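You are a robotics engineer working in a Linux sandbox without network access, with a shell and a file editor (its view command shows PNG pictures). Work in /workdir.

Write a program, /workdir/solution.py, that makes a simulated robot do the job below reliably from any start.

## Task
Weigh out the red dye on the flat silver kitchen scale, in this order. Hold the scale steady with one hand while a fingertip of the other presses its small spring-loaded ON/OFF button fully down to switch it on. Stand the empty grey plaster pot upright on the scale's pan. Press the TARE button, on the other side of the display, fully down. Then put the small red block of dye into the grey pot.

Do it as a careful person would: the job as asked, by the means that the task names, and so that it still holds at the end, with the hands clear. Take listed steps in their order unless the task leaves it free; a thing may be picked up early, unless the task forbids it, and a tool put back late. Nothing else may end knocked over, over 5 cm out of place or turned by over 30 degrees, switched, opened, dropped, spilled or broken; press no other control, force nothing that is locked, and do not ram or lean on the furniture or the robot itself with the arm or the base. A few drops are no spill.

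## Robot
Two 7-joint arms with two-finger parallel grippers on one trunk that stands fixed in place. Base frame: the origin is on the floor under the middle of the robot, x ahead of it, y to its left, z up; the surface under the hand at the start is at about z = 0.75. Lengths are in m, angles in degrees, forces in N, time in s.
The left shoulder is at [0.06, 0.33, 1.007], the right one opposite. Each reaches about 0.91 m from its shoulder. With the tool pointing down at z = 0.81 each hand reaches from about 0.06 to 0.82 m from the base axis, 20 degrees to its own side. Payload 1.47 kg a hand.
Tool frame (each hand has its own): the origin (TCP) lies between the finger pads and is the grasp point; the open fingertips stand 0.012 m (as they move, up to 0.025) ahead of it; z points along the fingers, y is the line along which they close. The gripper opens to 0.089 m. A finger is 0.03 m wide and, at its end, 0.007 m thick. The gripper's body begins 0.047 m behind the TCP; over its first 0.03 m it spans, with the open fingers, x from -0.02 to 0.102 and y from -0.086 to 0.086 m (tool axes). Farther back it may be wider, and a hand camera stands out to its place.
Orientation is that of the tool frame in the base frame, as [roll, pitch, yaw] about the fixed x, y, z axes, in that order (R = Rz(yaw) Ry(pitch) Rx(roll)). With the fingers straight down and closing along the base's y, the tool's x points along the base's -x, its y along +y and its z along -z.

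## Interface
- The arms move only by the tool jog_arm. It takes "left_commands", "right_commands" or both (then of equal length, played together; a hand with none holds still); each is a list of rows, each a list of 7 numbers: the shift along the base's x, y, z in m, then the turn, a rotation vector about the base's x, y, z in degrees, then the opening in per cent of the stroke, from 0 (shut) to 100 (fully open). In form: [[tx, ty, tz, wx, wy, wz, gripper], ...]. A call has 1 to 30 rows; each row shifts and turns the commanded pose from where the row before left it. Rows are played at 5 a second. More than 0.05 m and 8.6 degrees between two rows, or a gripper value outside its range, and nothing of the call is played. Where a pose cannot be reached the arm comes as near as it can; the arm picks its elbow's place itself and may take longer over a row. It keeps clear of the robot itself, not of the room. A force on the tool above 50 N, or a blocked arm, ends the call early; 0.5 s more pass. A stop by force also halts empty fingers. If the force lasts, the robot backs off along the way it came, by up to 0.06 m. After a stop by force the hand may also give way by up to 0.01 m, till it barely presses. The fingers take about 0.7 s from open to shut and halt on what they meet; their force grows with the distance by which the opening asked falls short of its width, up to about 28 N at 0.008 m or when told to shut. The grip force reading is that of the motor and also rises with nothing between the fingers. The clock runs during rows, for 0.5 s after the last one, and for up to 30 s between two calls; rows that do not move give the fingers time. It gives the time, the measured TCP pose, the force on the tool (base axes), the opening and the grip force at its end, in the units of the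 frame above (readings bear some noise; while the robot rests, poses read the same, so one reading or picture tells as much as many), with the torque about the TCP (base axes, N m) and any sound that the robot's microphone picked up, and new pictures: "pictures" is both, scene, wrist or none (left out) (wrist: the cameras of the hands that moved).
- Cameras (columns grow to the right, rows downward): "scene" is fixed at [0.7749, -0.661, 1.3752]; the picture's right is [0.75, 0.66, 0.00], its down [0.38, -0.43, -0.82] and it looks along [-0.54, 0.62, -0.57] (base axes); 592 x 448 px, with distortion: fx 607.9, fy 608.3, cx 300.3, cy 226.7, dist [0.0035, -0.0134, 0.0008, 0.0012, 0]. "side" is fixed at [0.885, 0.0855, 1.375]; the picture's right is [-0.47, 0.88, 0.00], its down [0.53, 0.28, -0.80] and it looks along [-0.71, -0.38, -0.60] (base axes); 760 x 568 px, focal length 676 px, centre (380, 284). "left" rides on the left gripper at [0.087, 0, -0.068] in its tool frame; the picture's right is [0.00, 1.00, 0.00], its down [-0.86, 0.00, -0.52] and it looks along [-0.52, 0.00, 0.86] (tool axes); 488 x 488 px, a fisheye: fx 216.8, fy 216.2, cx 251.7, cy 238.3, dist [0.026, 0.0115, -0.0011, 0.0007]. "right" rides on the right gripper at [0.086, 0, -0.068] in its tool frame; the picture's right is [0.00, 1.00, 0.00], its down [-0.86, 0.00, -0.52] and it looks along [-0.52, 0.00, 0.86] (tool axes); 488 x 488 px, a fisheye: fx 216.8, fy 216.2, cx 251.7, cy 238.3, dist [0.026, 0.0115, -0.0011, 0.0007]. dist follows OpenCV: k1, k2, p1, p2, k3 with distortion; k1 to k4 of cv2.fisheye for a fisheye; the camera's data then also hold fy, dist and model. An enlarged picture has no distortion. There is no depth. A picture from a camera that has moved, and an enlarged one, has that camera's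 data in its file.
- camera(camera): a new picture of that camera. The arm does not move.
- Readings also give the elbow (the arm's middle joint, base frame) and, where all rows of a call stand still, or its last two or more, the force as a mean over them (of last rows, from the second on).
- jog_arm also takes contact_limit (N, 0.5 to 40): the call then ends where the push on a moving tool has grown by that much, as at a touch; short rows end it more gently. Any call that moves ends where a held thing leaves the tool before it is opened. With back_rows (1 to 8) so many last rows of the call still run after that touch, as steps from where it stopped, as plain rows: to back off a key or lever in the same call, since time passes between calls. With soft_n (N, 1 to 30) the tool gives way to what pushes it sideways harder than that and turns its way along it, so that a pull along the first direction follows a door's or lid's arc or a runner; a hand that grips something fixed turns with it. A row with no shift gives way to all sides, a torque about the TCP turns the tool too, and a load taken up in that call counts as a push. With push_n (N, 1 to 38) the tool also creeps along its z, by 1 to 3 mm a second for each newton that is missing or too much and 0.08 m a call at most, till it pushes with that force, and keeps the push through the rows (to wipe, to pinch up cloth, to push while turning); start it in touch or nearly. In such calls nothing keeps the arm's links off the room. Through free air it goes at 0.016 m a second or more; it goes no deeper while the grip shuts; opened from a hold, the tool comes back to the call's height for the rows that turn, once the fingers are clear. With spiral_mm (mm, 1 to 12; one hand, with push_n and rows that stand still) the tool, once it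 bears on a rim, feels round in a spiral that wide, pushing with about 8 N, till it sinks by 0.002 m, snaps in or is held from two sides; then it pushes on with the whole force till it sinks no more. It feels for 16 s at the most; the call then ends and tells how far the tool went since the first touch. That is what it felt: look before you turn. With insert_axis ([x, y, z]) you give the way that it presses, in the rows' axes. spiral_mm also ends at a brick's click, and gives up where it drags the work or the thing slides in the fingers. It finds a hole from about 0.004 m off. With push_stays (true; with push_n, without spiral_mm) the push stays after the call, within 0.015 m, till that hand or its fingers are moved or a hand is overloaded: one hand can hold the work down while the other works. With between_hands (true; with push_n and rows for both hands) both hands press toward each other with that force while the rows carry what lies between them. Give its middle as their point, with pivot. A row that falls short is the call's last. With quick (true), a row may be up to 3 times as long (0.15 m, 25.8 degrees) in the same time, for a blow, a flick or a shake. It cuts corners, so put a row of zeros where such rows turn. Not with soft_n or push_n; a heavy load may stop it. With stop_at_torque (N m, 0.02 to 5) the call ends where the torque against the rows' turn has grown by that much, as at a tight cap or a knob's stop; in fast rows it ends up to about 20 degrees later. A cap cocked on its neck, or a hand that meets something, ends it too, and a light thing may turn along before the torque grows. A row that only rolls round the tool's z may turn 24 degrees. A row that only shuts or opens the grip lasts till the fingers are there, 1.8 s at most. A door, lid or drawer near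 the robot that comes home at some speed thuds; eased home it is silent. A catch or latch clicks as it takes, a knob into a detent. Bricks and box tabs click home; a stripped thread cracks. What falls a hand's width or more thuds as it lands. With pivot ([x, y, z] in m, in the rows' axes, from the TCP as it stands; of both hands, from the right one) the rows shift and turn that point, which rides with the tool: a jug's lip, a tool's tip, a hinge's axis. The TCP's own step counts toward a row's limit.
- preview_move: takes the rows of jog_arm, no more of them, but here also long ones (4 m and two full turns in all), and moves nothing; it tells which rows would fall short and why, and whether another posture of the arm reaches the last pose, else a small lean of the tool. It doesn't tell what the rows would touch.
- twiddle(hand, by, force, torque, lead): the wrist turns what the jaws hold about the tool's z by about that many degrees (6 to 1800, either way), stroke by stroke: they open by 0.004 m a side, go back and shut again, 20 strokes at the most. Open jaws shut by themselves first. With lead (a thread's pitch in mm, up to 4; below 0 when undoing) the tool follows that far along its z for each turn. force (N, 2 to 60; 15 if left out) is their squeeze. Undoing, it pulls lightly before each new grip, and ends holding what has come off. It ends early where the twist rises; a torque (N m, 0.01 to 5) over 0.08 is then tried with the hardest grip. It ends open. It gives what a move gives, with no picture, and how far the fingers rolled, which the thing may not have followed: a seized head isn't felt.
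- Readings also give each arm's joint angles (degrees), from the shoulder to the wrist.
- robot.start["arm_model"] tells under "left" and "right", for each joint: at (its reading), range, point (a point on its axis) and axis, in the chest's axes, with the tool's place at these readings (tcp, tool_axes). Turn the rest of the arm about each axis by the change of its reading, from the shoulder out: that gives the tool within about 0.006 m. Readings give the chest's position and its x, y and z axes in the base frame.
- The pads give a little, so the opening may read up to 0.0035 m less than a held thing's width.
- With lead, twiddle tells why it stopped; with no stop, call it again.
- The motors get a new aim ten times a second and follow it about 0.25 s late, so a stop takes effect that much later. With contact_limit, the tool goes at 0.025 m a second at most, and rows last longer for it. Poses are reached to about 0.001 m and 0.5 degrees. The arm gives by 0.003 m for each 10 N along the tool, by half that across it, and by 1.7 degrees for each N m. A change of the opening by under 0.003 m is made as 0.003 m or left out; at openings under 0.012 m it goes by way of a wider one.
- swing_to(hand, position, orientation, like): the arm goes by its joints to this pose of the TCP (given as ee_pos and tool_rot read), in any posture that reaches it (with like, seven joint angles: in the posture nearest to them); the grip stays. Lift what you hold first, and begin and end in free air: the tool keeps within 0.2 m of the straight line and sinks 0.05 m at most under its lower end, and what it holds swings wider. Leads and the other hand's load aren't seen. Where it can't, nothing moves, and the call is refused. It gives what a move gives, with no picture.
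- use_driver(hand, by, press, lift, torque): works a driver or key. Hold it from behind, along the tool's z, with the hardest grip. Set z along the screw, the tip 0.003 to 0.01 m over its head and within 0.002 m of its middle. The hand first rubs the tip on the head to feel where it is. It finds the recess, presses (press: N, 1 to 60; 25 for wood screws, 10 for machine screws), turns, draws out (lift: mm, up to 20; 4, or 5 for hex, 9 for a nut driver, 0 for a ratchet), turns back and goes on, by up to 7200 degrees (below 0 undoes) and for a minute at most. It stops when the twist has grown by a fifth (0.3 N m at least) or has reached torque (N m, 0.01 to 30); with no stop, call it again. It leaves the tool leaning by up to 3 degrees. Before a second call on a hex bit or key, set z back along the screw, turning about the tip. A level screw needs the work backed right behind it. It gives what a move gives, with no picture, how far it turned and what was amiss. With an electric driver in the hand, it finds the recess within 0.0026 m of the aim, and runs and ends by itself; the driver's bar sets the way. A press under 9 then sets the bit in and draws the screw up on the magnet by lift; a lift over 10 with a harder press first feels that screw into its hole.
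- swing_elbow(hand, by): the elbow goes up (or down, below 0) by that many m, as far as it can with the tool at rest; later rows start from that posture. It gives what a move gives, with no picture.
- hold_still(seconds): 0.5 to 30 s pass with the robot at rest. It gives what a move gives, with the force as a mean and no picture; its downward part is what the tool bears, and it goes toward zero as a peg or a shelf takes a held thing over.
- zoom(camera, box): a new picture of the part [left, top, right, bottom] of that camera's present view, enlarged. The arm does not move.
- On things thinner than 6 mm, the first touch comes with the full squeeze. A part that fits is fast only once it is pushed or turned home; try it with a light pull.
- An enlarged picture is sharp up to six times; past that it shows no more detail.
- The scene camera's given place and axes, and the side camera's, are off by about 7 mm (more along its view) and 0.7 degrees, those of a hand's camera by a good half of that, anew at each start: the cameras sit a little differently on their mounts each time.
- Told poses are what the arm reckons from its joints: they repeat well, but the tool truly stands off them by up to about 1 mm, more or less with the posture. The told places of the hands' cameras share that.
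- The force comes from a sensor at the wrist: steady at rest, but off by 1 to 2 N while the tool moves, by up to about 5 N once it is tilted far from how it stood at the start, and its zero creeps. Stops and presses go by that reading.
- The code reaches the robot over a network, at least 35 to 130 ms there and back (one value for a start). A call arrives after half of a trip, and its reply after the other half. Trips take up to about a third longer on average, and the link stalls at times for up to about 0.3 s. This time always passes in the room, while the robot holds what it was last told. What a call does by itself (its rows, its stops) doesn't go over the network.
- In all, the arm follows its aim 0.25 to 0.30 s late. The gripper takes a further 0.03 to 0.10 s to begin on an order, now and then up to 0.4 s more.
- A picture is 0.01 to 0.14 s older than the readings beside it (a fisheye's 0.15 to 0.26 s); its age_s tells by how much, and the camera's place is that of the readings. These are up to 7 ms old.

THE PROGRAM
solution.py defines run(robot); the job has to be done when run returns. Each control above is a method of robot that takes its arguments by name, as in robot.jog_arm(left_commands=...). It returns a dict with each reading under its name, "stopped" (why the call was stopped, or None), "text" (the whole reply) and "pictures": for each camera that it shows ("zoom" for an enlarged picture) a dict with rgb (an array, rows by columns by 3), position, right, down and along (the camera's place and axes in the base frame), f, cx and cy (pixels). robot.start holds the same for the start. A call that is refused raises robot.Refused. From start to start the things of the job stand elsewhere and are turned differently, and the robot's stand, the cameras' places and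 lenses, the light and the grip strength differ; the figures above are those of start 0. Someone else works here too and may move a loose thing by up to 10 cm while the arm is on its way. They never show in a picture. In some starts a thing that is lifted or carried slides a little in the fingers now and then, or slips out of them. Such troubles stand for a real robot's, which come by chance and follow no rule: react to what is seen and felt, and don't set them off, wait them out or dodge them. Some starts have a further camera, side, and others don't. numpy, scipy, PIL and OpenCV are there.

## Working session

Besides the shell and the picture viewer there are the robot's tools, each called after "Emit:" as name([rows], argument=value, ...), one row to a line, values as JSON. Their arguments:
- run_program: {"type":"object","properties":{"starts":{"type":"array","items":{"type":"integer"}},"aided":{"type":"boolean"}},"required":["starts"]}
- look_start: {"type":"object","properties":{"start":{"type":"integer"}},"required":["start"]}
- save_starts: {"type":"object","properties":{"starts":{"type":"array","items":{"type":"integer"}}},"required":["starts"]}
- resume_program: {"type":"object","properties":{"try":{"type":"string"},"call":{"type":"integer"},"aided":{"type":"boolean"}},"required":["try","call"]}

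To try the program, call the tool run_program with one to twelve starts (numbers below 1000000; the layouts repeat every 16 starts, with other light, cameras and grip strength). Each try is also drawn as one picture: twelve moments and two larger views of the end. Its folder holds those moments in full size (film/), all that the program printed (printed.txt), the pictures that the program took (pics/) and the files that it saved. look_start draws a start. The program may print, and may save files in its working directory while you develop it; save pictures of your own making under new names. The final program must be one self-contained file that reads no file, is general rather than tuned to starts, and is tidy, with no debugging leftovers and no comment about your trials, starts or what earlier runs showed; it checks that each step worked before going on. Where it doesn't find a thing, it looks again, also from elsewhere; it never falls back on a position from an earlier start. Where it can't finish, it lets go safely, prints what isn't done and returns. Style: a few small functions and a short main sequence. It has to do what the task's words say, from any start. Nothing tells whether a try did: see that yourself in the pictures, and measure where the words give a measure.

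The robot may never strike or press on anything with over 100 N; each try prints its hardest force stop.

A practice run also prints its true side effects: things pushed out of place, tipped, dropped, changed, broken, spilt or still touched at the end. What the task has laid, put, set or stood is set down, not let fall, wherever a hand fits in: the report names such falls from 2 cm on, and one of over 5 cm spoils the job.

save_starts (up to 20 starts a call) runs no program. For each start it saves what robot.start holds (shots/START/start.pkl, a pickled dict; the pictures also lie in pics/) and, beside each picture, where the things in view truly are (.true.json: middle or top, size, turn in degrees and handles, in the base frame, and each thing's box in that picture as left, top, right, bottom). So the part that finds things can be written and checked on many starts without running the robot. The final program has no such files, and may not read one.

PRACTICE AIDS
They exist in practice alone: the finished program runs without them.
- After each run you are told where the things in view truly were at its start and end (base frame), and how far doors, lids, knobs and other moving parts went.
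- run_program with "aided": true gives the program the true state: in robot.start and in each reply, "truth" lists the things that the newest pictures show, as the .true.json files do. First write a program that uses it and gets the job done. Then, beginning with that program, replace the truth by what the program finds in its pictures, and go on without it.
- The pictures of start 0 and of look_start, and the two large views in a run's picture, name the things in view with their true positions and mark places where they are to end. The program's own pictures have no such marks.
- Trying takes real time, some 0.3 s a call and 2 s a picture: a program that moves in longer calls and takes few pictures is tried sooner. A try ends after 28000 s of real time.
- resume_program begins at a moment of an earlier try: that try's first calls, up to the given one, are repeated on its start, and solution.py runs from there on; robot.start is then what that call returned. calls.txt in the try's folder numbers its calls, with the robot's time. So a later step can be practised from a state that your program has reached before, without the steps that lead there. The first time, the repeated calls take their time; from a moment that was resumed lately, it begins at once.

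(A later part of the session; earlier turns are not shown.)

View /workdir/dev/m_scene0.png

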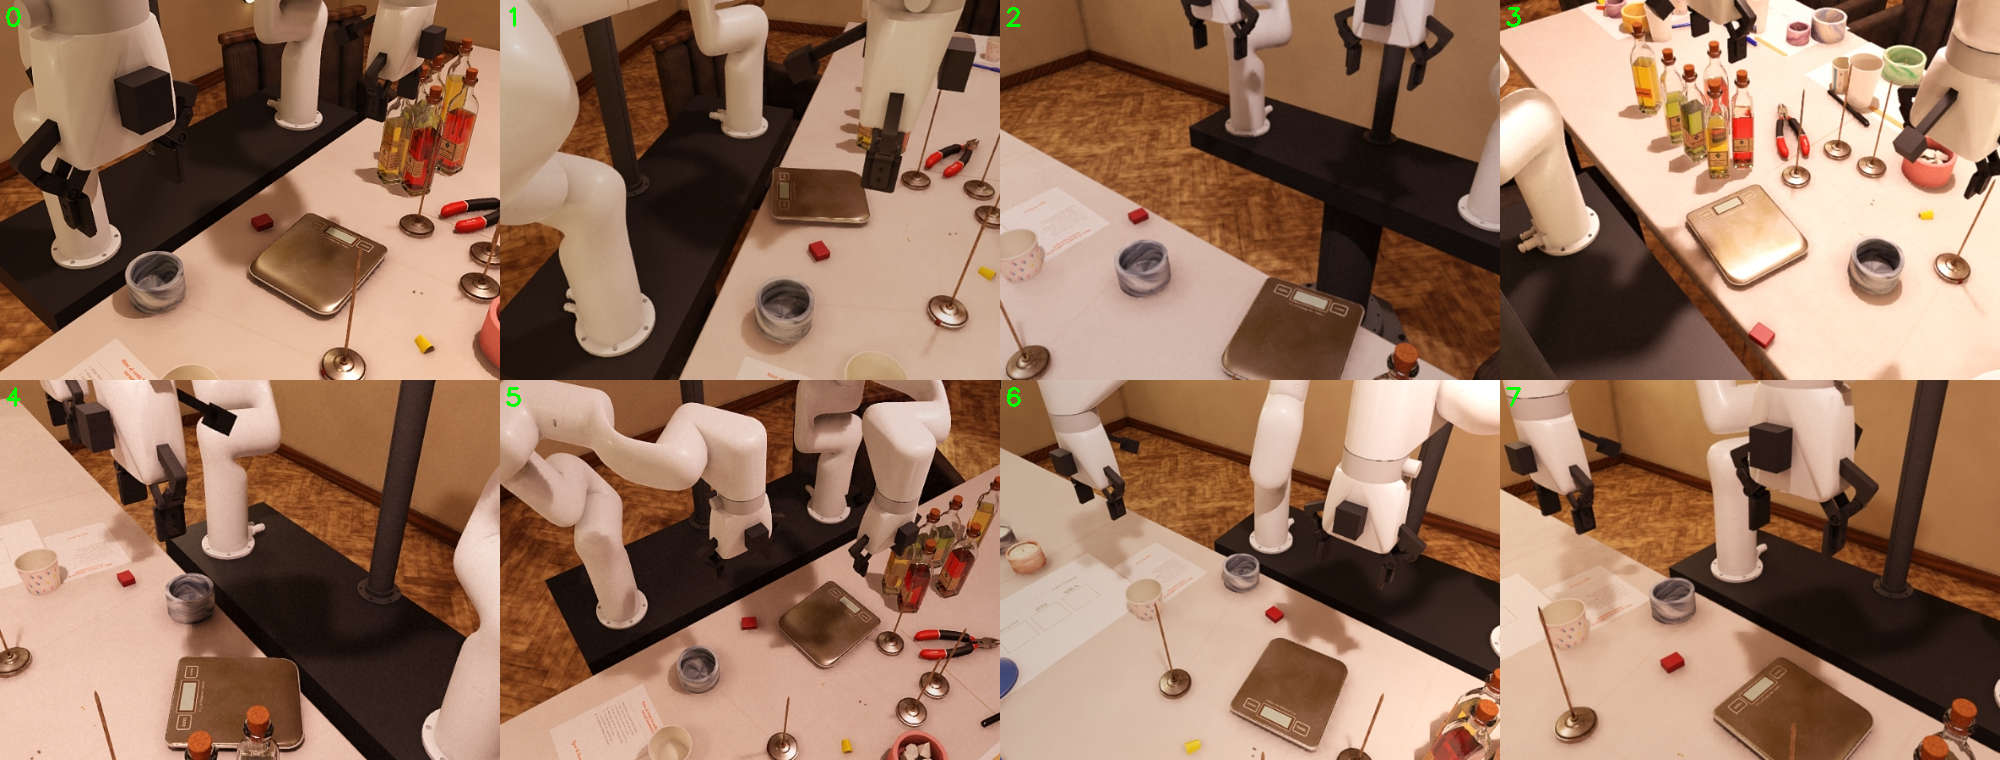

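View /workdir/dev/m_scene1.png

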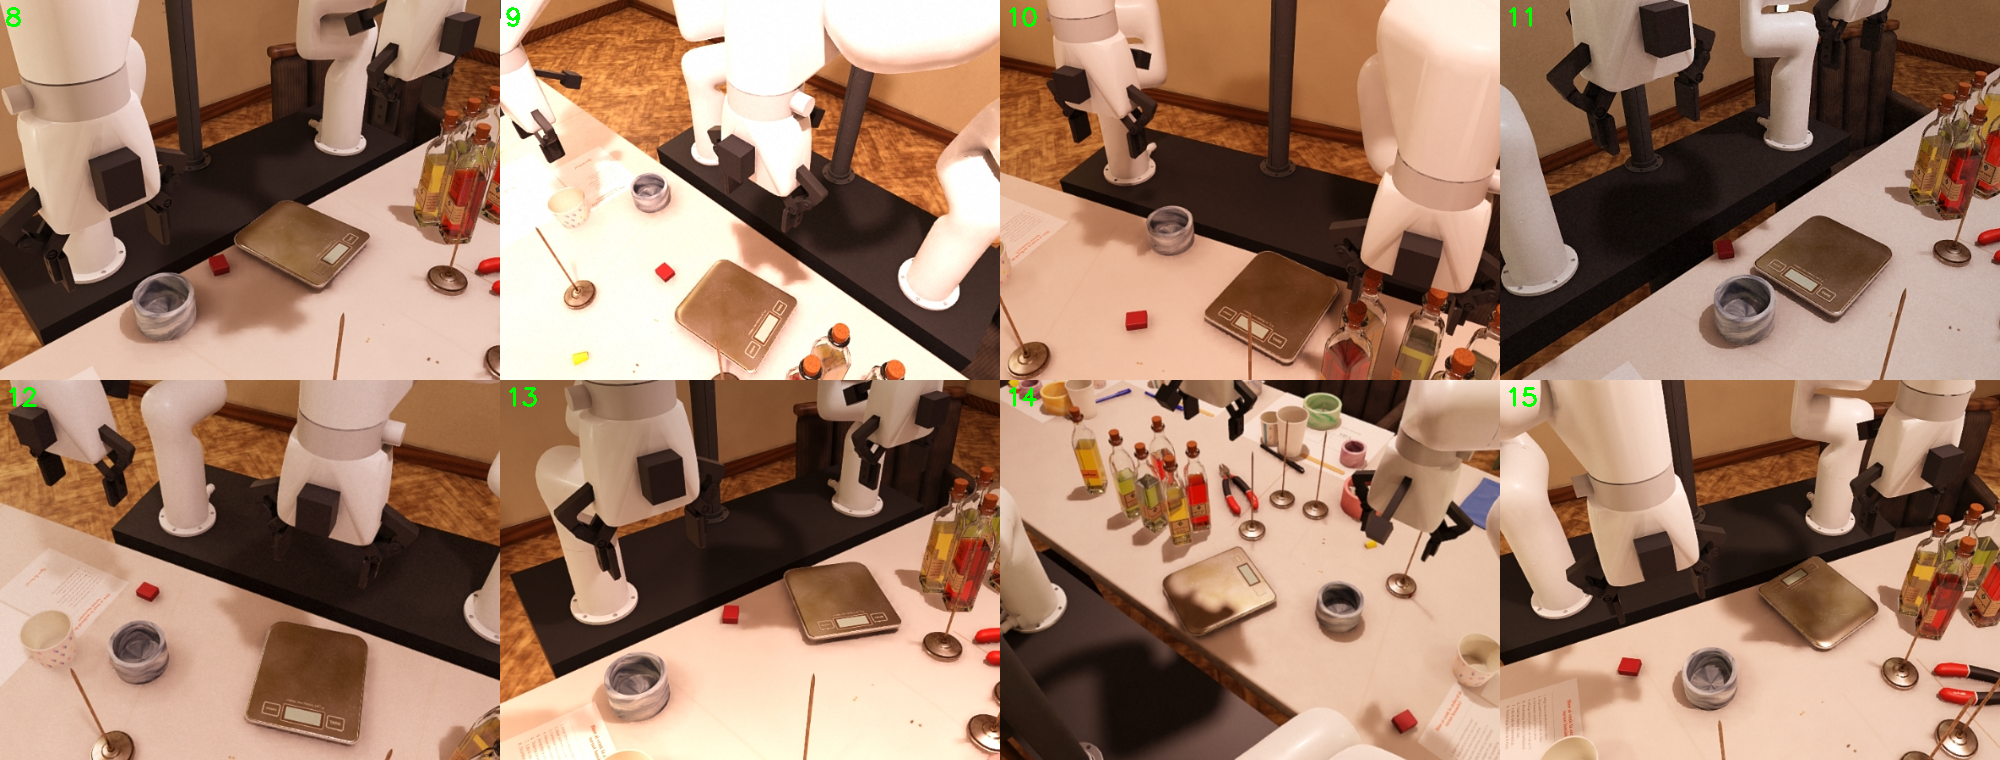

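View /workdir/dev/m_left0.png

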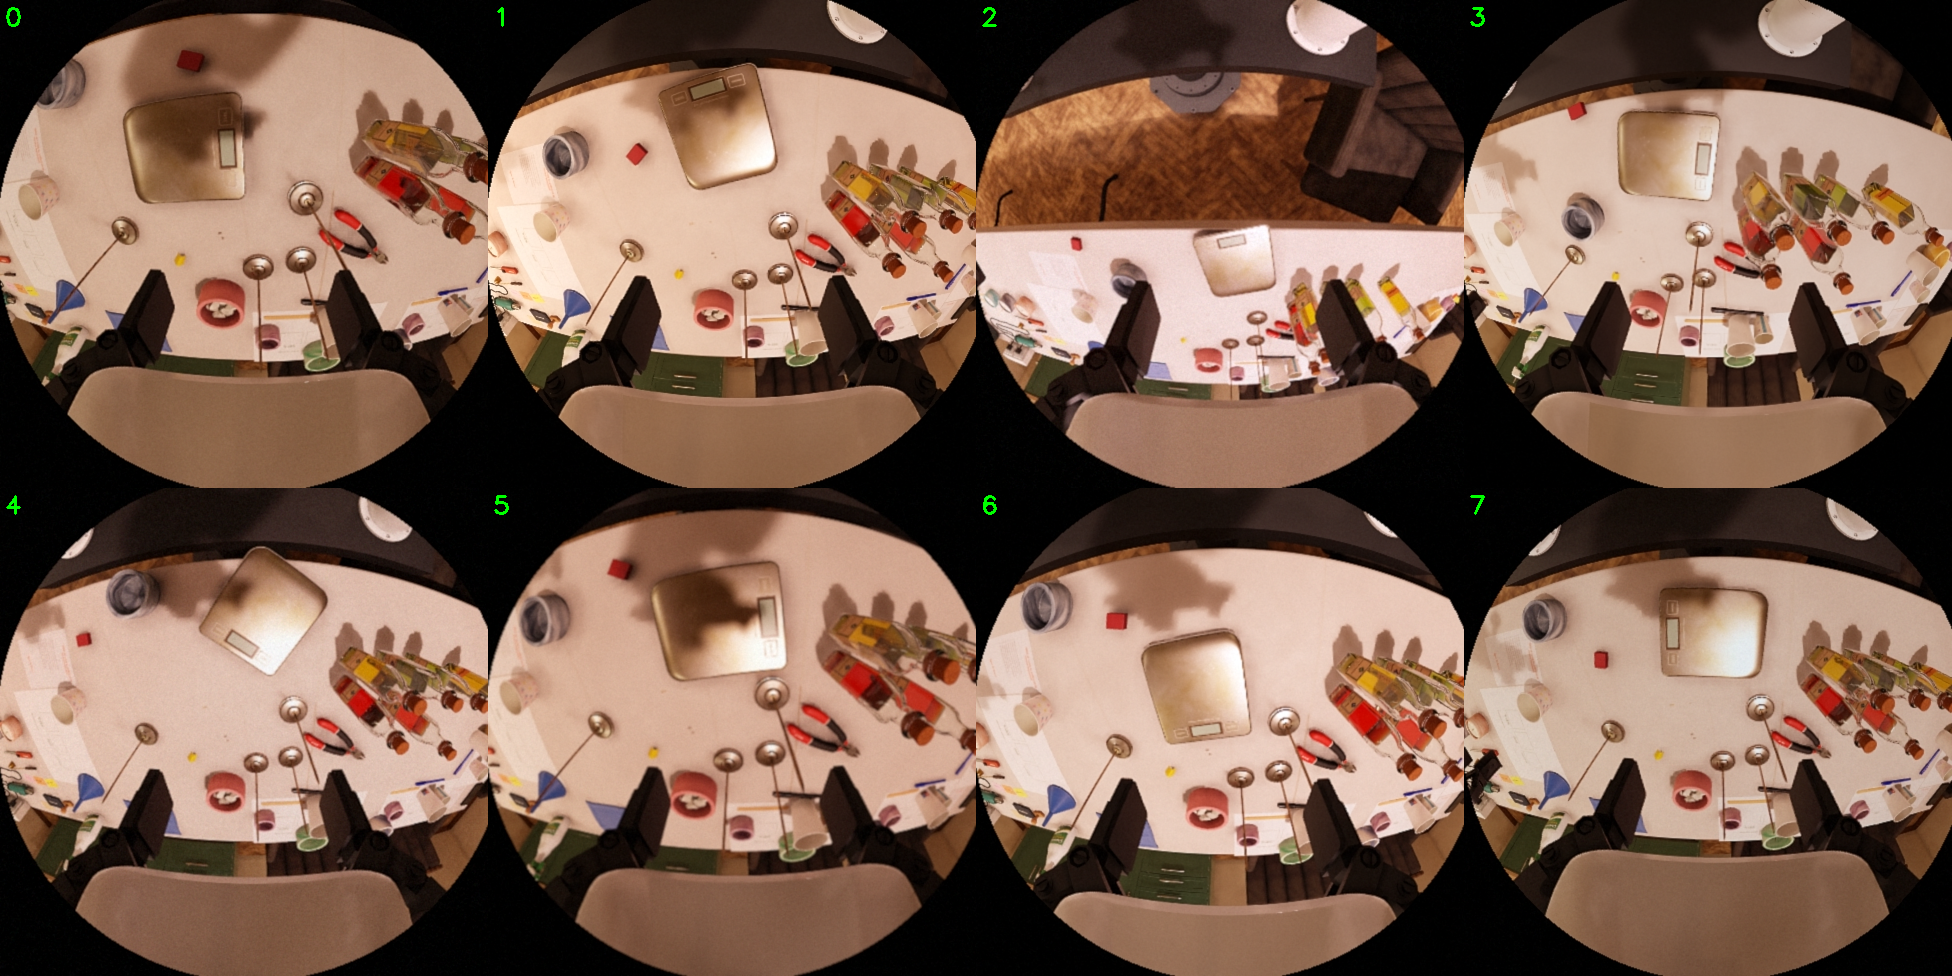

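View /workdir/dev/m_side0.png

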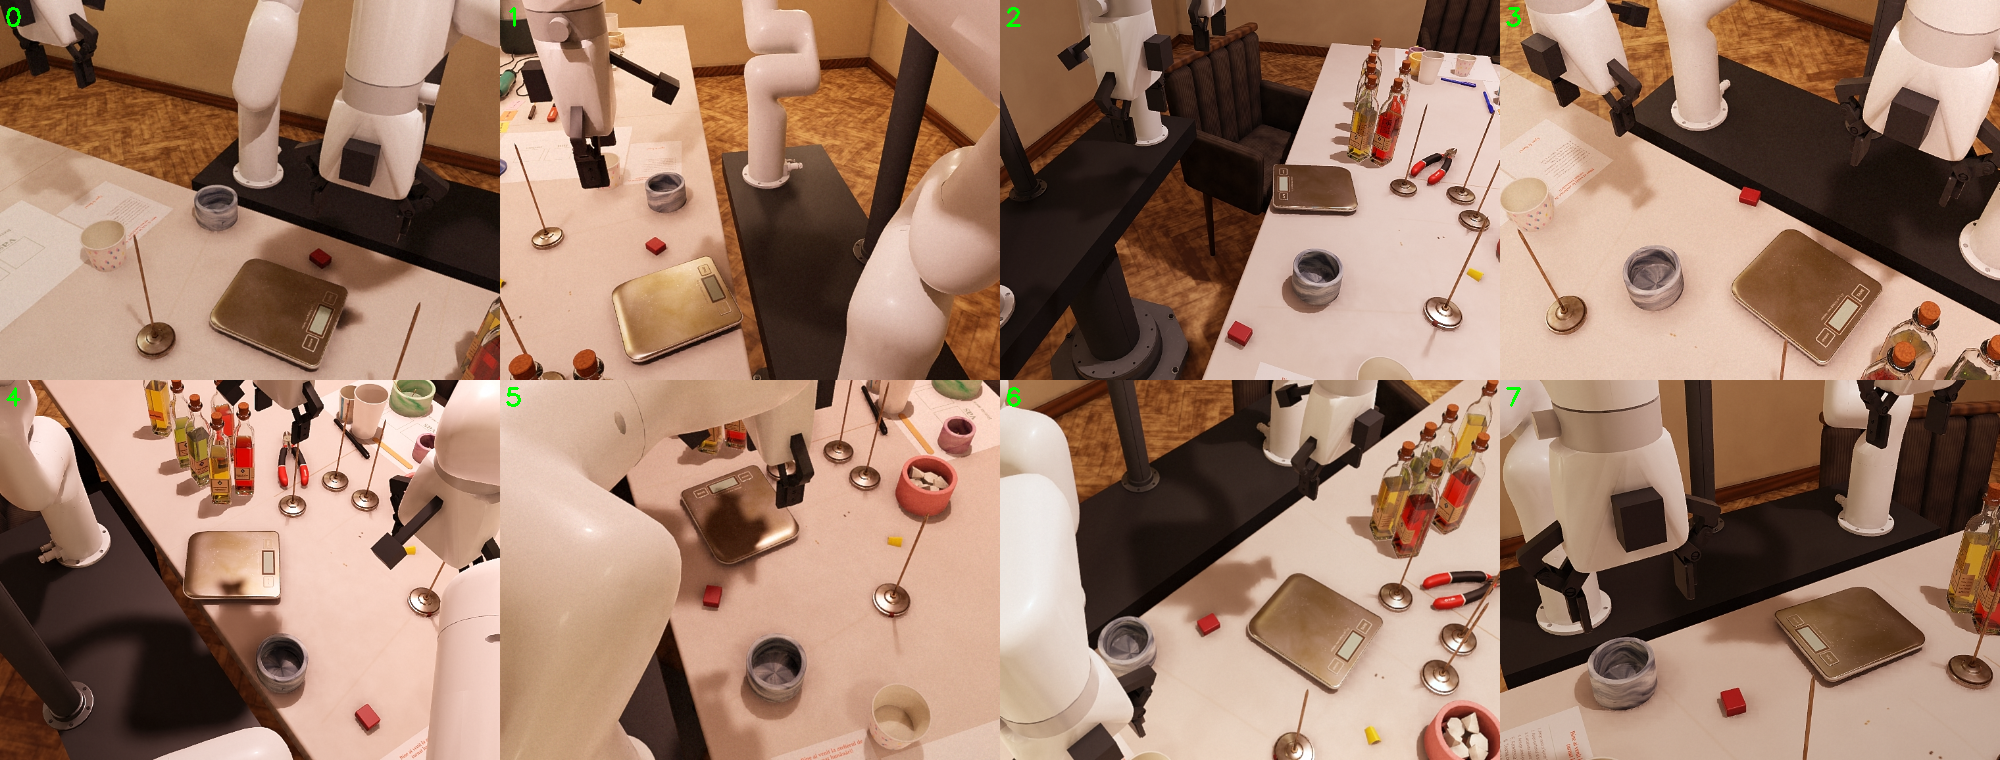

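```bash
cd /workdir; cat > dev/exlib.py <<'E'
import numpy as np, pickle
from scipy.spatial.transform import Rotation as Rot
class X:
    def __init__(s,robot):
        s.r=robot; s.last=robot.start; s.grip={h:min(100,100*s.last[h+'_gripper_width']/0.0888) for h in('left','right')}; s.pics={}
    def pose(s,h):
        return np.array(s.last[h+'_ee_pos']),Rot.from_euler('xyz',s.last[h+'_tool_rot'],degrees=True)
    def rows(s,h,p,R=None,g=None,step=0.04,n=None):
        p0,R0=s.pose(h)
        if R is None:R=R0
        if g is not None:s.grip[h]=g
        d=np.array(p)-p0; w=(R*R0.inv()).as_rotvec(degrees=True)
        n=n or int(max(1,np.ceil(np.linalg.norm(d)/step),np.ceil(np.linalg.norm(w)/8)))
        return [[*map(float,d/n),*map(float,w/n),s.grip[h]]]*n
    def go(s,h,p,R=None,g=None,step=0.04,**k):
        s.last=s.r.jog_arm(**{h+'_commands':s.rows(h,p,R,g,step)},**k)
        s.show(h); return s.last
    def show(s,h):
        l=s.last
        print(l['time_s'],h,l[h+'_ee_pos'],l[h+'_tool_rot'],'F',l[h+'_ft_force'],'T',l[h+'_wrist_torque'],'w',l[h+'_gripper_width'],l[h+'_grasp_force'],l[h+'_joint angles'],l['stopped'])
    def cam(s,name,c):
        r=s.r.camera(camera=c); s.pics[name]=r['pictures'][c]; return r
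    def zoom(s,name,c,box):
        r=s.r.zoom(camera=c,box=[int(b) for b in box]); s.pics[name]=r['pictures']['zoom']; return r
    def save(s): pickle.dump(s.pics,open('pics.pkl','wb'))
def down(yaw=0): return Rot.from_euler('z',yaw,degrees=True)*Rot.from_euler('xyz',[180,0,180],degrees=True)
def truth(rep,n):
    t=rep['truth']
    if isinstance(t,dict): t=t['things']
    for x in t:
        if x['name']==n: return x
E
cat dev/exlib.py > solution.py; cat >> solution.py <<'E'
def run(robot):
    x=X(robot)
    print(str(robot.start['truth'])[:600]); print([m for m in dir(robot) if not m.startswith('_')])
    r=x.go('left',[0.42,-0.08,1.03],down(0),g=100); print(r['text']); print(r.keys())
    r=x.cam('l_high','left'); print(r['text'],r.keys())
    r=x.zoom('l_high_z','left',[150,80,330,260]); print(r['text'],{k:(v if k!='rgb' else v.shape) for k,v in r['pictures']['zoom'].items()})
    x.go('left',[0.42,-0.08,0.87],down(0),g=0)
    x.cam('l_low','left')
    x.zoom('l_low_z','left',[100,80,380,360])
    x.zoom('l_low_z2','left',[230,130,390,290])
    x.cam('side1','side');x.cam('scene1','scene')
    x.go('right',[0.32,-0.33,0.92],down(0),g=50)
    x.cam('r_pot','right')
    x.zoom('r_pot_z','right',[170,60,330,220])
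    x.go('left',[0.42,-0.08,0.87],down(-60),g=0)
    x.cam('side2','side');x.cam('scene2','scene')
    x.go('left',[0.42,-0.08,0.87],down(-130),g=0)
    x.cam('side3','side');x.cam('scene3','scene')
    r=robot.preview_move(right_commands=[[0.1,0.25,-0.05,0,0,0,0]]); print(r)
    r=robot.preview_move(right_commands=[[0.01,0.025,-0.005,0,0,0,0]]*10); print(r)
    r=robot.preview_move(right_commands=[[0.0,0.0,0,0,0,30,0]]*10); print(r)
    r=robot.preview_move(right_commands=[[0.0,0.0,0,0,0,-30,0]]*10); print(r)
    r=robot.preview_move(right_commands=[[0.0,0.0,0.01,0,0,0,0]]*2); print(r)
    x.save()
E
```

```text
(no output)
```

Emit:
run_program(starts=[0], aided=true)

```text
start 0: the program ran to its end; ended at 11 s after 23 calls; force stops 0; side effects: oil bottle/cap is still touched; picture: runs/002_start0/film.png
truly, at the start (base frame, m): kitchen scale middle [0.424, -0.103, 0.759], turned -178.0 degrees; scale power button middle [0.471, -0.027, 0.769], slid to -0.0 (shut 0.0, open 0.001); candle pot middle [0.262, -0.328, 0.777], turned 54.0 degrees; scale pan top [0.424, -0.115, 0.768], turned -178.0 degrees; tare button middle [0.373, -0.03, 0.769], slid to -0.0 (shut 0.0, open 0.001); block of candle dye middle [0.28, -0.082, 0.758], turned -111.0 degrees; cork middle [0.451, 0.214, 0.966], turned -35.0 degrees; cork middle [0.389, 0.219, 0.965], turned -36.0 degrees; oil bottle middle [0.451, 0.214, 0.857], turned -35.0 degrees; note spike middle [0.509, 0.102, 0.865], turned -28.0 degrees; oil bottle middle [0.389, 0.219, 0.856], turned -36.0 degrees; cork middle [0.384, 0.297, 0.963], turned -1.0 degrees; cork middle [0.47, 0.334, 0.968], turned -15.0 degrees; note spike middle [0.661, 0.021, 0.865], turned -34.0 degrees; note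 spike middle [0.642, 0.109, 0.865], turned -32.0 degrees; confetti paper cup middle [0.468, -0.448, 0.784], turned -39.0 degrees
truly, at the end (base frame, m): kitchen scale middle [0.424, -0.103, 0.759], turned -178.0 degrees; scale power button middle [0.471, -0.027, 0.769], slid to -0.0 (shut 0.0, open 0.001); candle pot middle [0.262, -0.328, 0.777], turned 54.0 degrees; scale pan top [0.424, -0.115, 0.768], turned -178.0 degrees; tare button middle [0.373, -0.03, 0.769], slid to -0.0 (shut 0.0, open 0.001); block of candle dye middle [0.28, -0.082, 0.758], turned -111.0 degrees; note spike middle [0.509, 0.102, 0.865], turned -28.0 degrees; confetti paper cup middle [0.468, -0.448, 0.784], turned -39.0 degrees; red-taped note spike middle [0.573, -0.254, 0.866], turned -37.0 degrees; folded note middle [0.641, -0.142, 0.757], turned -29.0 degrees; leaflet middle [0.351, -0.537, 0.75], its own corners [[0.272, -0.639, 0.75], [0.42, -0.646, 0.75], [0.43, -0.436, 0.75], [0.282, -0.429, 0.751]], 100% lying open; note spike middle [0.661, 0.021, 0.865], turned -34.0 degrees; oil bottle middle [0.451, 0.214, 0.857], turned -35.0 degrees; oil bottle middle [0.389, 0.219, 0.856], turned -36.0 degrees; cork middle [0.451, 0.214, 0.966], turned -35.0 degrees; cork middle [0.389, 0.219, 0.965], turned -36.0 degrees
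truly, parts that move: scale power button slides from 0 (shut) to 1 (open) mm: -0 at the start, -0 to -0 on the way, -0 at the end; tare button slides from 0 (shut) to 1 (open) mm: -0 at the start, -0 to -0 on the way, -0 at the end
'name': 'kitchen scale', 'centre': [0.424, -0.103, 0.759], 'size': [0.175, 0.201, 0.018], 'yaw': -178.0, 'tilt': 0, 'foot_top_z': [0.75, 0.768]}, {'name': 'scale power button', 'centre': [0.471, -0.027, 0.769], 'handles': [[0.471, -0.027, 0.77]], 'moves': 'slides', 'axis': [0.0, 0.0, -1.0], 'now': -0.0, 'shut_open': [0.0, 0.001]}, {'name': 'candle pot', 'centre': [0.262, -0.328, 0.777], 'size': [0.092, 0.092, 0.054], 'yaw': 54.0, 'tilt': 0, 'foot_top_z': [0.75, 0.804]}, {'name': 'scale pan', 'top': [0.424, -0.115, 0.768], 'size': [0.144, 0.116], 'yaw': -178.0}, {'name': 'tare button', 'centre': [0.373, -0.03, 0.769], 'handles': [[0.373, -0.03, 0.77]], 'moves': 'slides', 'axis': [0.0, 0.0, -1.0], 'now': -0.0, 'shut_open': [0.0, 0.001]}, {'name': 'block of candle dye', 'centre': [0.28, -0.082, 0.758], 'size': [0.035, 0.028, 0.016], 'yaw': -111.0, 'tilt': 0, 'foot_top_z': [0.75, 0.766]}, {'name': 'note spike', 'centre': [0.509, 0.102, 0.865], 'size': [0.065, 0.065, 0.23], 'yaw': -28.0, 'tilt': 0, 'foot_top_z': [0.75, 0.98]}, {'name': 'confetti paper cup', 'centre': [0.468, -0.448, 0.784], 'size': [0.081, 0.079, 0.067], 'yaw': -39.0, 'tilt': 0, 'foot_top_z': [0.75, 0.817]}, {'name': 'red-taped note spike', 'centre': [0.573, -0.254, 0.866], 'size': [0.065, 0.065, 0.232], 'yaw': -37.0, 'tilt': 0, 'foot_top_z': [0.75, 0.982]}, {'name': 'folded note', 'centre': [0.641, -0.142, 0.757], 'size': [0.025, 0.023, 0.014], 'yaw': -29.0, 'tilt': 0, 'foot_top_z': [0.75, 0.764]}, {'name': 'leaflet', 'centre': [0.351, -0.537, 0.75], 'corners': [[0.43, -0.436, 0.75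], [0.282, -0.429, 0.751], [0.272, -0.639, 0.75], [0.42, -0.646, 0.75]], 'top_z': 0.751, 'own_corners': [[0.272, -0.639, 0.75], [0.42, -0.646, 0.75], [0.43, -0.436, 0.75], [0.282, -0.429, 0.751]], 'lies_open': 1.0}, {'name': 'note spike', 'centre': [0.661, 0.021, 0.865], 'size': [0.065, 0.065, 0.23], 'yaw': -34.0, 'tilt': 0, 'foot_top_z': [0.75, 0.98]}, {'name': 'oil bottle', 'centre': [0.451, 0.214, 0.857], 'size': [0.046, 0.046, 0.214], 'yaw': -35.0, 'tilt': 0, 'foot_top_z': [0.75, 0.964]}, {'name': 'oil bottle', 'centre': [0.389, 0.219, 0.856], 'size': [0.046, 0.046, 0.213], 'yaw': -36.0, 'tilt': 0, 'foot_top_z': [0.75, 0.963]}, {'name': 'cork', 'centre': [0.451, 0.214, 0.966], 'size': [0.022, 0.021, 0.029], 'yaw': -35.0, 'tilt': 0, 'foot_top_z': [0.952, 0.981]}, {'name': 'cork', 'centre': [0.389, 0.219, 0.965], 'size': [0.022, 0.021, 0.029], 'yaw': -36.0, 'tilt': 0, 'foot_top_z': [0.951, 0.98]}], 'pictures': {}}
```

```bash
cd /workdir/runs/002_start0; ls . pics film; sed "s/'truth': \[.*\], 'pictures'/.../" printed.txt | cut -c1-700; cat calls.txt | cut -c1-150 | head -30
```

```text
.:
calls.txt
film
film.png
pics
pics.pkl
printed.txt
solution.py

film:
00_0s.png
01_0s.png
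02_4s.png
03_4s.png
04_4s.png
05_9s.png
06_9s.png
07_11s.png
08_11s.png
09_11s.png
10_11s.png
11_11s.png

pics:
000_left.json
000_left.png
000_right.json
000_right.png
000_scene.json
000_scene.png
000_side.json
000_side.png
002_left.json
002_left.png
003_zoom.json
003_zoom.png
005_left.json
005_left.png
006_zoom.json
006_zoom.png
007_zoom.json
007_zoom.png
008_side.json
008_side.png
009_scene.json
009_scene.png
011_right.json
011_right.png
012_zoom.json
012_zoom.png
014_side.json
014_side.png
015_scene.json
015_scene.png
017_side.json
017_side.png
018_scene.json
018_scene.png
[{'name': 'kitchen scale', 'centre': [0.424, -0.103, 0.759], 'size': [0.175, 0.201, 0.018], 'yaw': -178.0, 'tilt': 0, 'foot_top_z': [0.75, 0.768]}, {'name': 'scale power button', 'centre': [0.471, -0.027, 0.769], 'handles': [[0.471, -0.027, 0.77]], 'moves': 'slides', 'axis': [0.0, 0.0, -1.0], 'now': -0.0, 'shut_open': [0.0, 0.001]}, {'name': 'candle pot', 'centre': [0.262, -0.328, 0.777], 'size': [0.092, 0.092, 0.054], 'yaw': 54.0, 'tilt': 0, 'foot_top_z': [0.75, 0.804]}, {'name': 'scale pan', 'top': [0.424, -0.115, 0.768], 'size': [0.144, 0.116], 'yaw': -178.0}, {'name': 'tare button', 'centr
['Refused', 'start']
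1.3 left [0.4205, -0.0801, 1.03] [179.9, 0.1, -180.0] F [0.3, -0.3, 0.2] T [0.03, 0.05, 0.01] w 0.0888 0.0 [33.1, 13.9, 18.1, 89.9, -4.5, 76.8, -128.2] None
time_s: 1.3
left_ee_pos: [0.4205, -0.0801, 1.03]
left_tool_rot: [179.9, 0.1, -180.0]
left_ft_force: [0.3, -0.3, 0.2]
left_wrist_torque: [0.03, 0.05, 0.01]
left_gripper_width: 0.0888
left_grasp_force: 0.0
left_joint angles: [33.1, 13.9, 18.1, 89.9, -4.5, 76.8, -128.2]
left_elbow: [0.151, 0.2509, 1.279]
right_ee_pos: [0.4509, -0.4676, 1.1182]
right_tool_rot: [-179.9, 0.1, -180.0]
right_ft_force: [0.0, 0.1, 0.0]
right_wrist_torque: [-0.02, 0.0, 0.0]
right_gripper_width: 0.0888
right_grasp_force: 0.1
right_joint angles: [-67.9, -16.2, 40.6, 104.3, 10.4, 88.1, 151.2]
right_elbow: [0.075, -0.2769, 1.299]
left joints allow a turn about the tool's z of: [50.0, -310.0]
chest position: [0.0002, -0.0002, 1.007]
chest axes: [[1.0, 0.0, -0.0001], [0.0, 1.0, 0.0], [0.0001, 0.0, 1.0]]
dict_keys(['stopped', 'text', 'time_s', 'left_ee_pos', 'left_tool_rot', 'left_ft_force', 'left_wrist_torque', 'left_gripper_width', 'left_grasp_force', 'left_joint angles', 'left_elbow', 'right_ee_pos', 'right_tool_rot', 'right_ft_force', 'right_wrist_torque', 'right_gripper_width', 'right_grasp_force', 'right_joint angles', 'right_elbow', "left joints allow a turn about the tool's z of", 'chest position', 'chest axes', 'truth', 'pictures'])
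taken dict_keys(['stopped', 'text', 'taken', 'truth', 'pictures'])
2.11 times; it has an f, cx and cy of its own {'position': array([ 0.3324, -0.0812,  1.0967]), 'right': array([9.e-04, 1.e+00, 1.e-03]), 'down': array([ 0.8551, -0.0012,  0.5184]), 'along': array([ 5.184e-01,  4.000e-04, -8.551e-01]), 'f': 457.1, 'cx': 279.9, 'cy': 437.8, 'age_s': 0.204, 'rgb': (488, 488, 3)}
3.2 left [0.4194, -0.0795, 0.8697] [179.9, -0.1, 180.0] F [0.0, -0.1, -0.4] T [0.01, -0.01, 0.0] w 0.0 22.9 [32.7, 21.1, 17.8, 107.2, -7.9, 52.9, -125.9] None
5.9 right [0.3193, -0.3312, 0.92] [-179.8, 0.1, 179.8] F [0.3, -0.1, 0.1] T [0.03, 0.05, 0.01] w 0.044 0.1 [-45.5, -54.3, 40.5, 157.8, 33.6, 71.9, 149.6] None
8.6 left [0.4208, -0.0807, 0.8699] [-179.9, 0.0, 120.0] F [0.3, -0.2, -0.1] T [0.02, 0.05, 0.0] w 0.0 22.9 [8.4, 28.0, 46.1, 106.0, -23.9, 56.2, -175.3] None
10.4 left [0.4164, -0.0813, 0.8773] [179.0, 0.0, 93.8] F [-0.2, -0.1, -0.2] T [0.02, -0.03, -0.01] w 0.0 22.4 [-12.2, 73.5, 94.8, 102.1, -73.8, 91.2, -175.4] stopped in row 5 (left hand): the arm was blocked (forearm on something outside); the commanded pose is now the measured one
{'stopped': None, 'text': 'right hand would fall short: row 1 (row 1: the arm would meet the other arm; short by 0.083 m and 0.0 degrees; no clear posture reaches the last pose from here; it does with the tool turned by [30.0, 0.0, 0.0] degrees about the base axes)', 'right hand would fall short': 'row 1 (row 1: the arm would meet the other arm; short by 0.083 m and 0.0 degrees; no clear posture reaches the last pose from here; it does with the tool turned by [30.0, 0.0, 0.0] degrees about the base axes)', ...: {}}
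{'stopped': None, 'text': 'right hand would fall short: row 8, 9, 10 (row 8: the arm would meet the other arm; short by 0.027 m and 0.0 degrees; no clear posture reaches the last pose from here; it does with the tool turned by [30.0, 0.0, 0.0] degrees about the base axes)', 'right hand would fall short': 'row 8, 9, 10 (row 8: the arm would meet the other arm; short by 0.027 m and 0.0 degrees; no clear posture reaches the last pose from here; it does with the tool turned by [30.0, 0.0, 0.0] degrees about the base axes)', ...: {}}
{'stopped': None, 'text': 'every row is in reach', 'every row is in reach': '', ...: {}}
{'stopped': None, 'text': 'right hand would fall short: row 3, 4, 5, 6, 7, 8, 9 (row 3: joint 2, 7 at its end (1 is at the shoulder); short by 0.002 m and 23.0 degrees; another posture of the arm reaches the last pose)', 'right hand would fall short': 'row 3, 4, 5, 6, 7, 8, 9 (row 3: joint 2, 7 at its end (1 is at the shoulder); short by 0.002 m and 23.0 degrees; another posture of the arm reaches the last pose)', ...: {}}
{'stopped': None, 'text': 'every row is in reach', 'every row is in reach': '', ...: {}}
1 1.3 s jog_arm
2 1.4 s camera
3 1.6 s zoom
4 3.2 s jog_arm
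5 3.3 s camera
6 3.5 s zoom
7 3.6 s zoom
8 3.7 s camera
9 3.9 s camera
10 5.9 s jog_arm
11 6.0 s camera
12 6.1 s zoom
13 8.6 s jog_arm
14 8.7 s camera
15 8.8 s camera
16 10.4 s jog_arm
17 10.5 s camera
18 10.7 s camera
19 10.8 s preview_move
20 10.9 s preview_move
21 11.0 s preview_move
22 11.1 s preview_move
23 11.2 s preview_move
```

View /workdir/runs/002_start0/film.png

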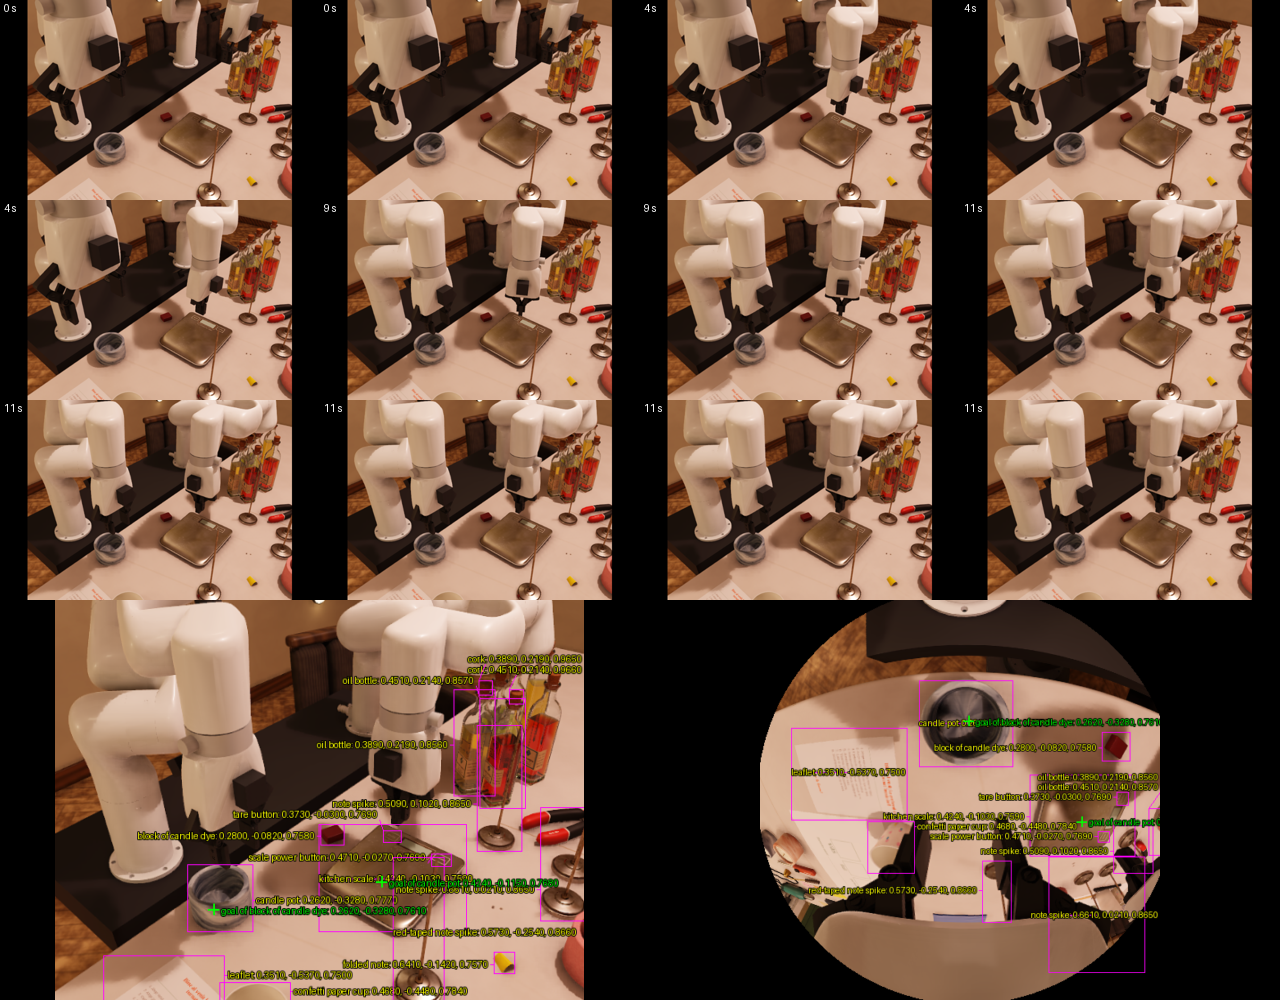

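```bash
cd /workdir/runs/002_start0/pics; python3 -c "
import cv2,numpy as np
f=lambda n:cv2.imread(n+'.png')
cv2.imwrite('/workdir/dev/a.png',np.vstack([np.hstack([f('002_left'),f('003_zoom'),f('005_left')]),np.hstack([f('006_zoom'),f('007_zoom'),f('012_zoom')])]))
cv2.imwrite('/workdir/dev/b.png',np.hstack([f('008_side'),f('014_side')]))
"
```

```text
(no output)
```

View /workdir/dev/a.png

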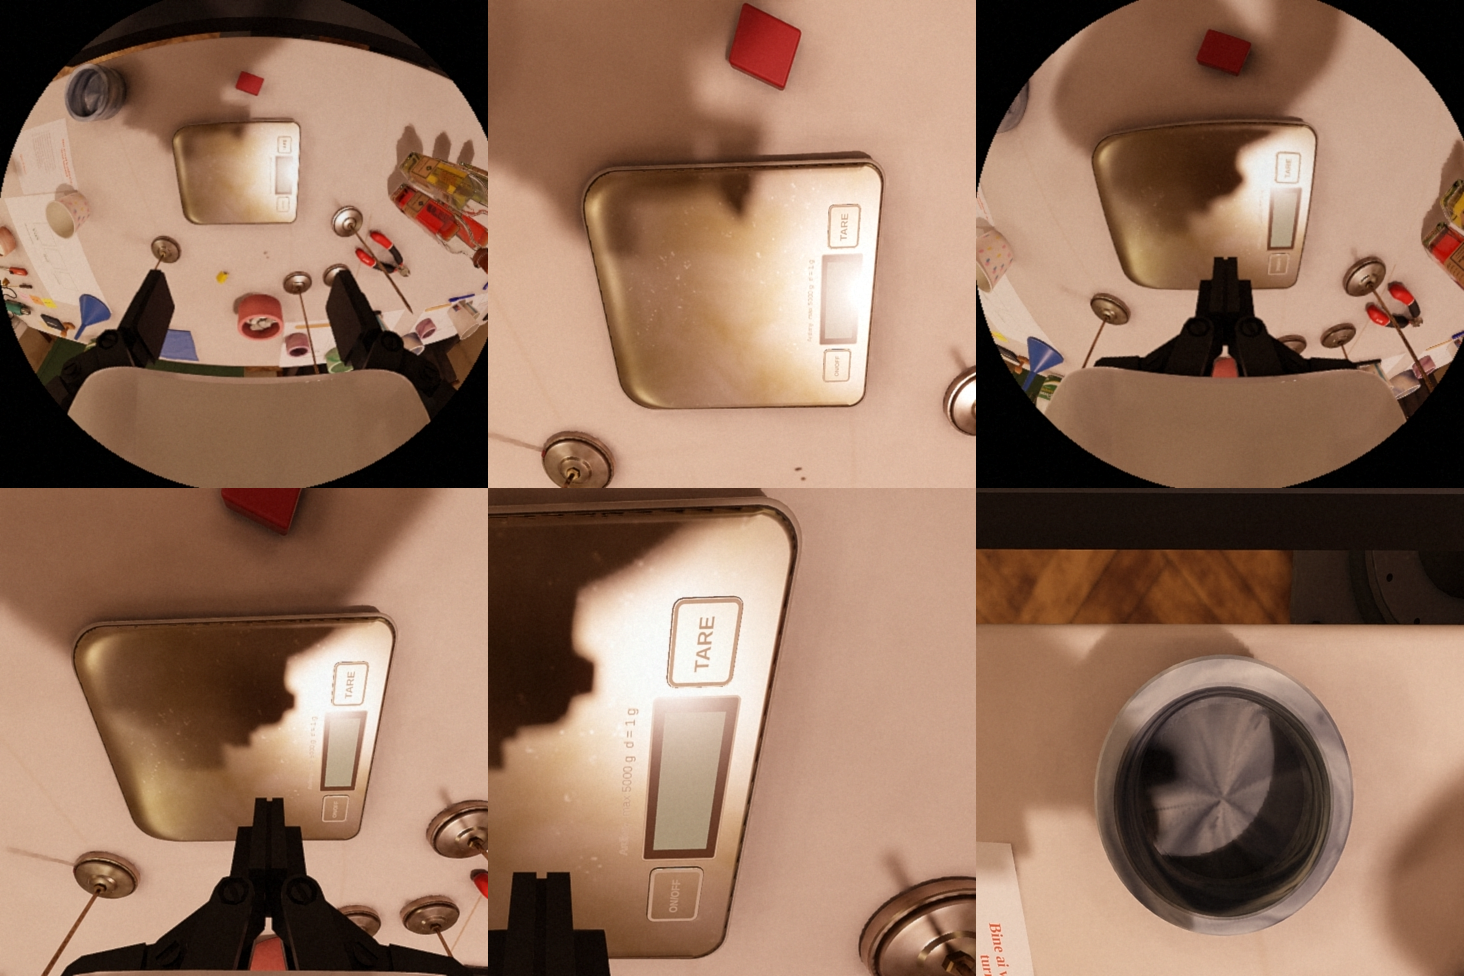

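View /workdir/dev/b.png

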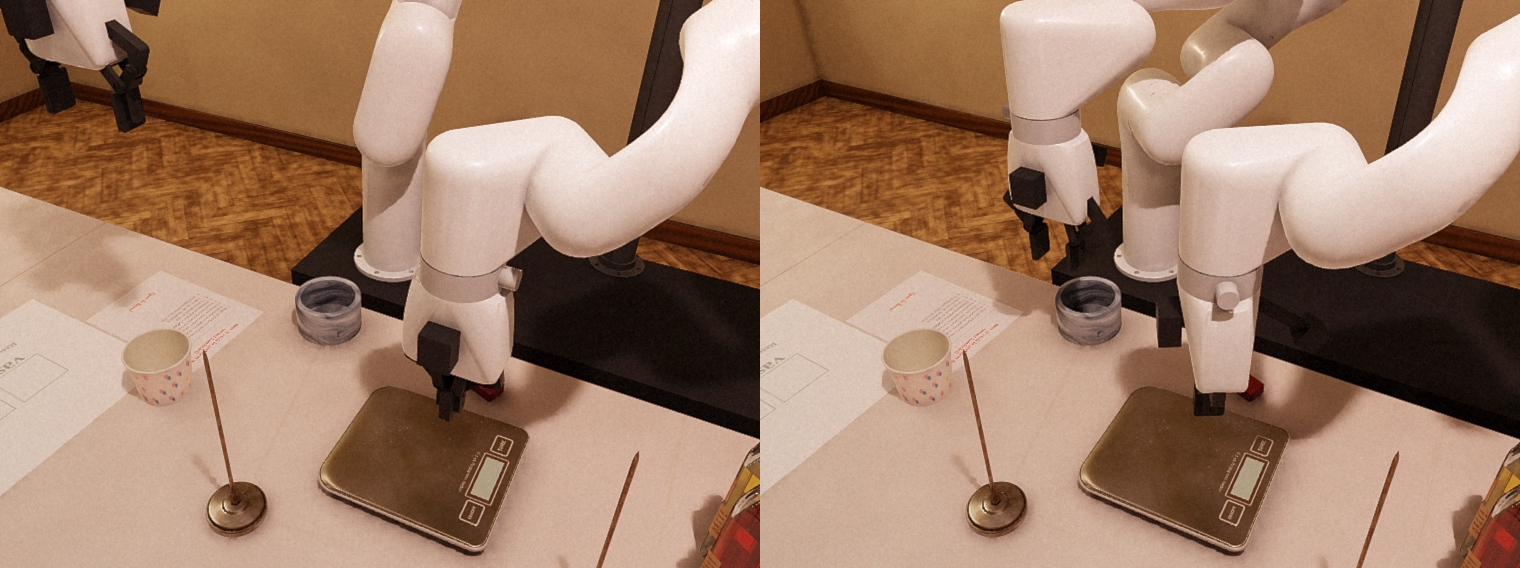

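```bash
cd /workdir; cat dev/exlib.py > solution.py; cat >> solution.py <<'E'
KNOWN=('stopped','text','time_s','truth','pictures','chest position','chest axes')
def extra(r):
    print('   extra',{k:v for k,v in r.items() if k not in KNOWN and not k.startswith('left_') and not k.startswith('right_')})
def still(x,h,n,**k):
    x.last=x.r.jog_arm(**{h+'_commands':[[0,0,0,0,0,0,x.grip[h]]]*n},**k); x.show(h); extra(x.last)
def run(robot):
    x=X(robot)
    x.go('left',[0.44,-0.03,1.03],down(0),g=0)
    x.go('right',[0.37,-0.19,1.03],down(0),g=0)
    x.go('right',[0.37,-0.19,0.805],down(0),g=0)
    extra(x.go('right',[0.37,-0.19,0.78],down(0),step=0.002,contact_limit=3))
    still(x,'right',4,push_n=6,push_stays=True)
    x.go('left',[0.471,-0.027,0.82],down(0),g=0)
    x.cam('l1','left'); x.zoom('l1z','left',[160,100,340,280]); x.cam('s1','side')
    x.go('left',[0.471,-0.027,0.798],down(0),g=0)
    for i in range(10):
        x.last=robot.jog_arm(left_commands=[[0,0,-0.0008,0,0,0,0],[0]*7,[0]*7]); x.show('left'); extra(x.last); print(x.last['right_ft_force'])
        if x.last['left_ft_force'][2]>14: break
    x.zoom('l2z','left',[160,100,340,280])
    extra(x.go('left',[0.471,-0.027,0.82],down(0),g=0))
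    x.zoom('l3z','left',[160,100,340,280])
    x.go('left',[0.40,0.05,1.05],down(0),g=0)
    x.go('right',[0.37,-0.19,0.9],down(0),g=40)
    # pot wall
    x.go('right',[0.262,-0.328+0.042,0.85],down(0),g=40)
    x.go('right',[0.262,-0.328+0.042,0.797],down(0),g=40,contact_limit=5)
    x.cam('r1','right')
    x.grip['right']=0; still(x,'right',3)
    x.cam('r2','right')
    extra(x.go('right',[0.262,-0.328+0.042,0.87],down(0),step=0.02))
    still(x,'right',3)
    x.cam('r3','right'); x.zoom('s2','side',[230,160,430,360])
    extra(x.go('right',[0.424,-0.115+0.042,0.84],down(0),step=0.02))
    extra(x.go('right',[0.424,-0.115+0.042,0.805],down(0),step=0.002,contact_limit=3))
    still(x,'right',3)
    x.grip['right']=40; still(x,'right',3)
    extra(x.go('right',[0.424,-0.115+0.042,0.9],down(0),step=0.02))
    x.cam('r4','right'); x.zoom('r4z','right',[160,100,360,300])
    x.go('right',[0.373,-0.03,0.9],down(30),g=0)
    x.go('right',[0.373,-0.03,0.802],down(30),contact_limit=5)
    still(x,'right',6,push_n=10)
    x.cam('s3','side')
    extra(x.go('right',[0.373,-0.03,0.9],down(30)))
    x.go('right',[0.424,-0.115+0.042,0.9],down(0))
    x.zoom('r5z','right',[160,100,360,300])
    x.go('right',[0.28,-0.082,0.88],down(69),g=60)
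    x.go('right',[0.28,-0.082,0.78],down(69),g=60)
    x.grip['right']=0; still(x,'right',3)
    x.cam('r6','right')
    x.go('right',[0.28,-0.082,0.88],down(69))
    x.go('right',[0.424,-0.115,0.87],down(69))
    x.cam('r7','right')
    extra(x.go('right',[0.424,-0.115,0.82],down(69),contact_limit=4))
    extra(x.go('right',[0.424,-0.115,0.795],down(69),step=0.002,contact_limit=3))
    x.zoom('s4','side',[320,300,520,500])
    x.grip['right']=40; still(x,'right',3)
    x.cam('r8','right')
    extra(x.go('right',[0.424,-0.115,0.9],down(69),step=0.02))
    x.go('right',[0.424,-0.115+0.042,0.92],down(0))
    x.zoom('r9z','right',[160,100,360,300])
    x.save()
E
```

```text
(no output)
```

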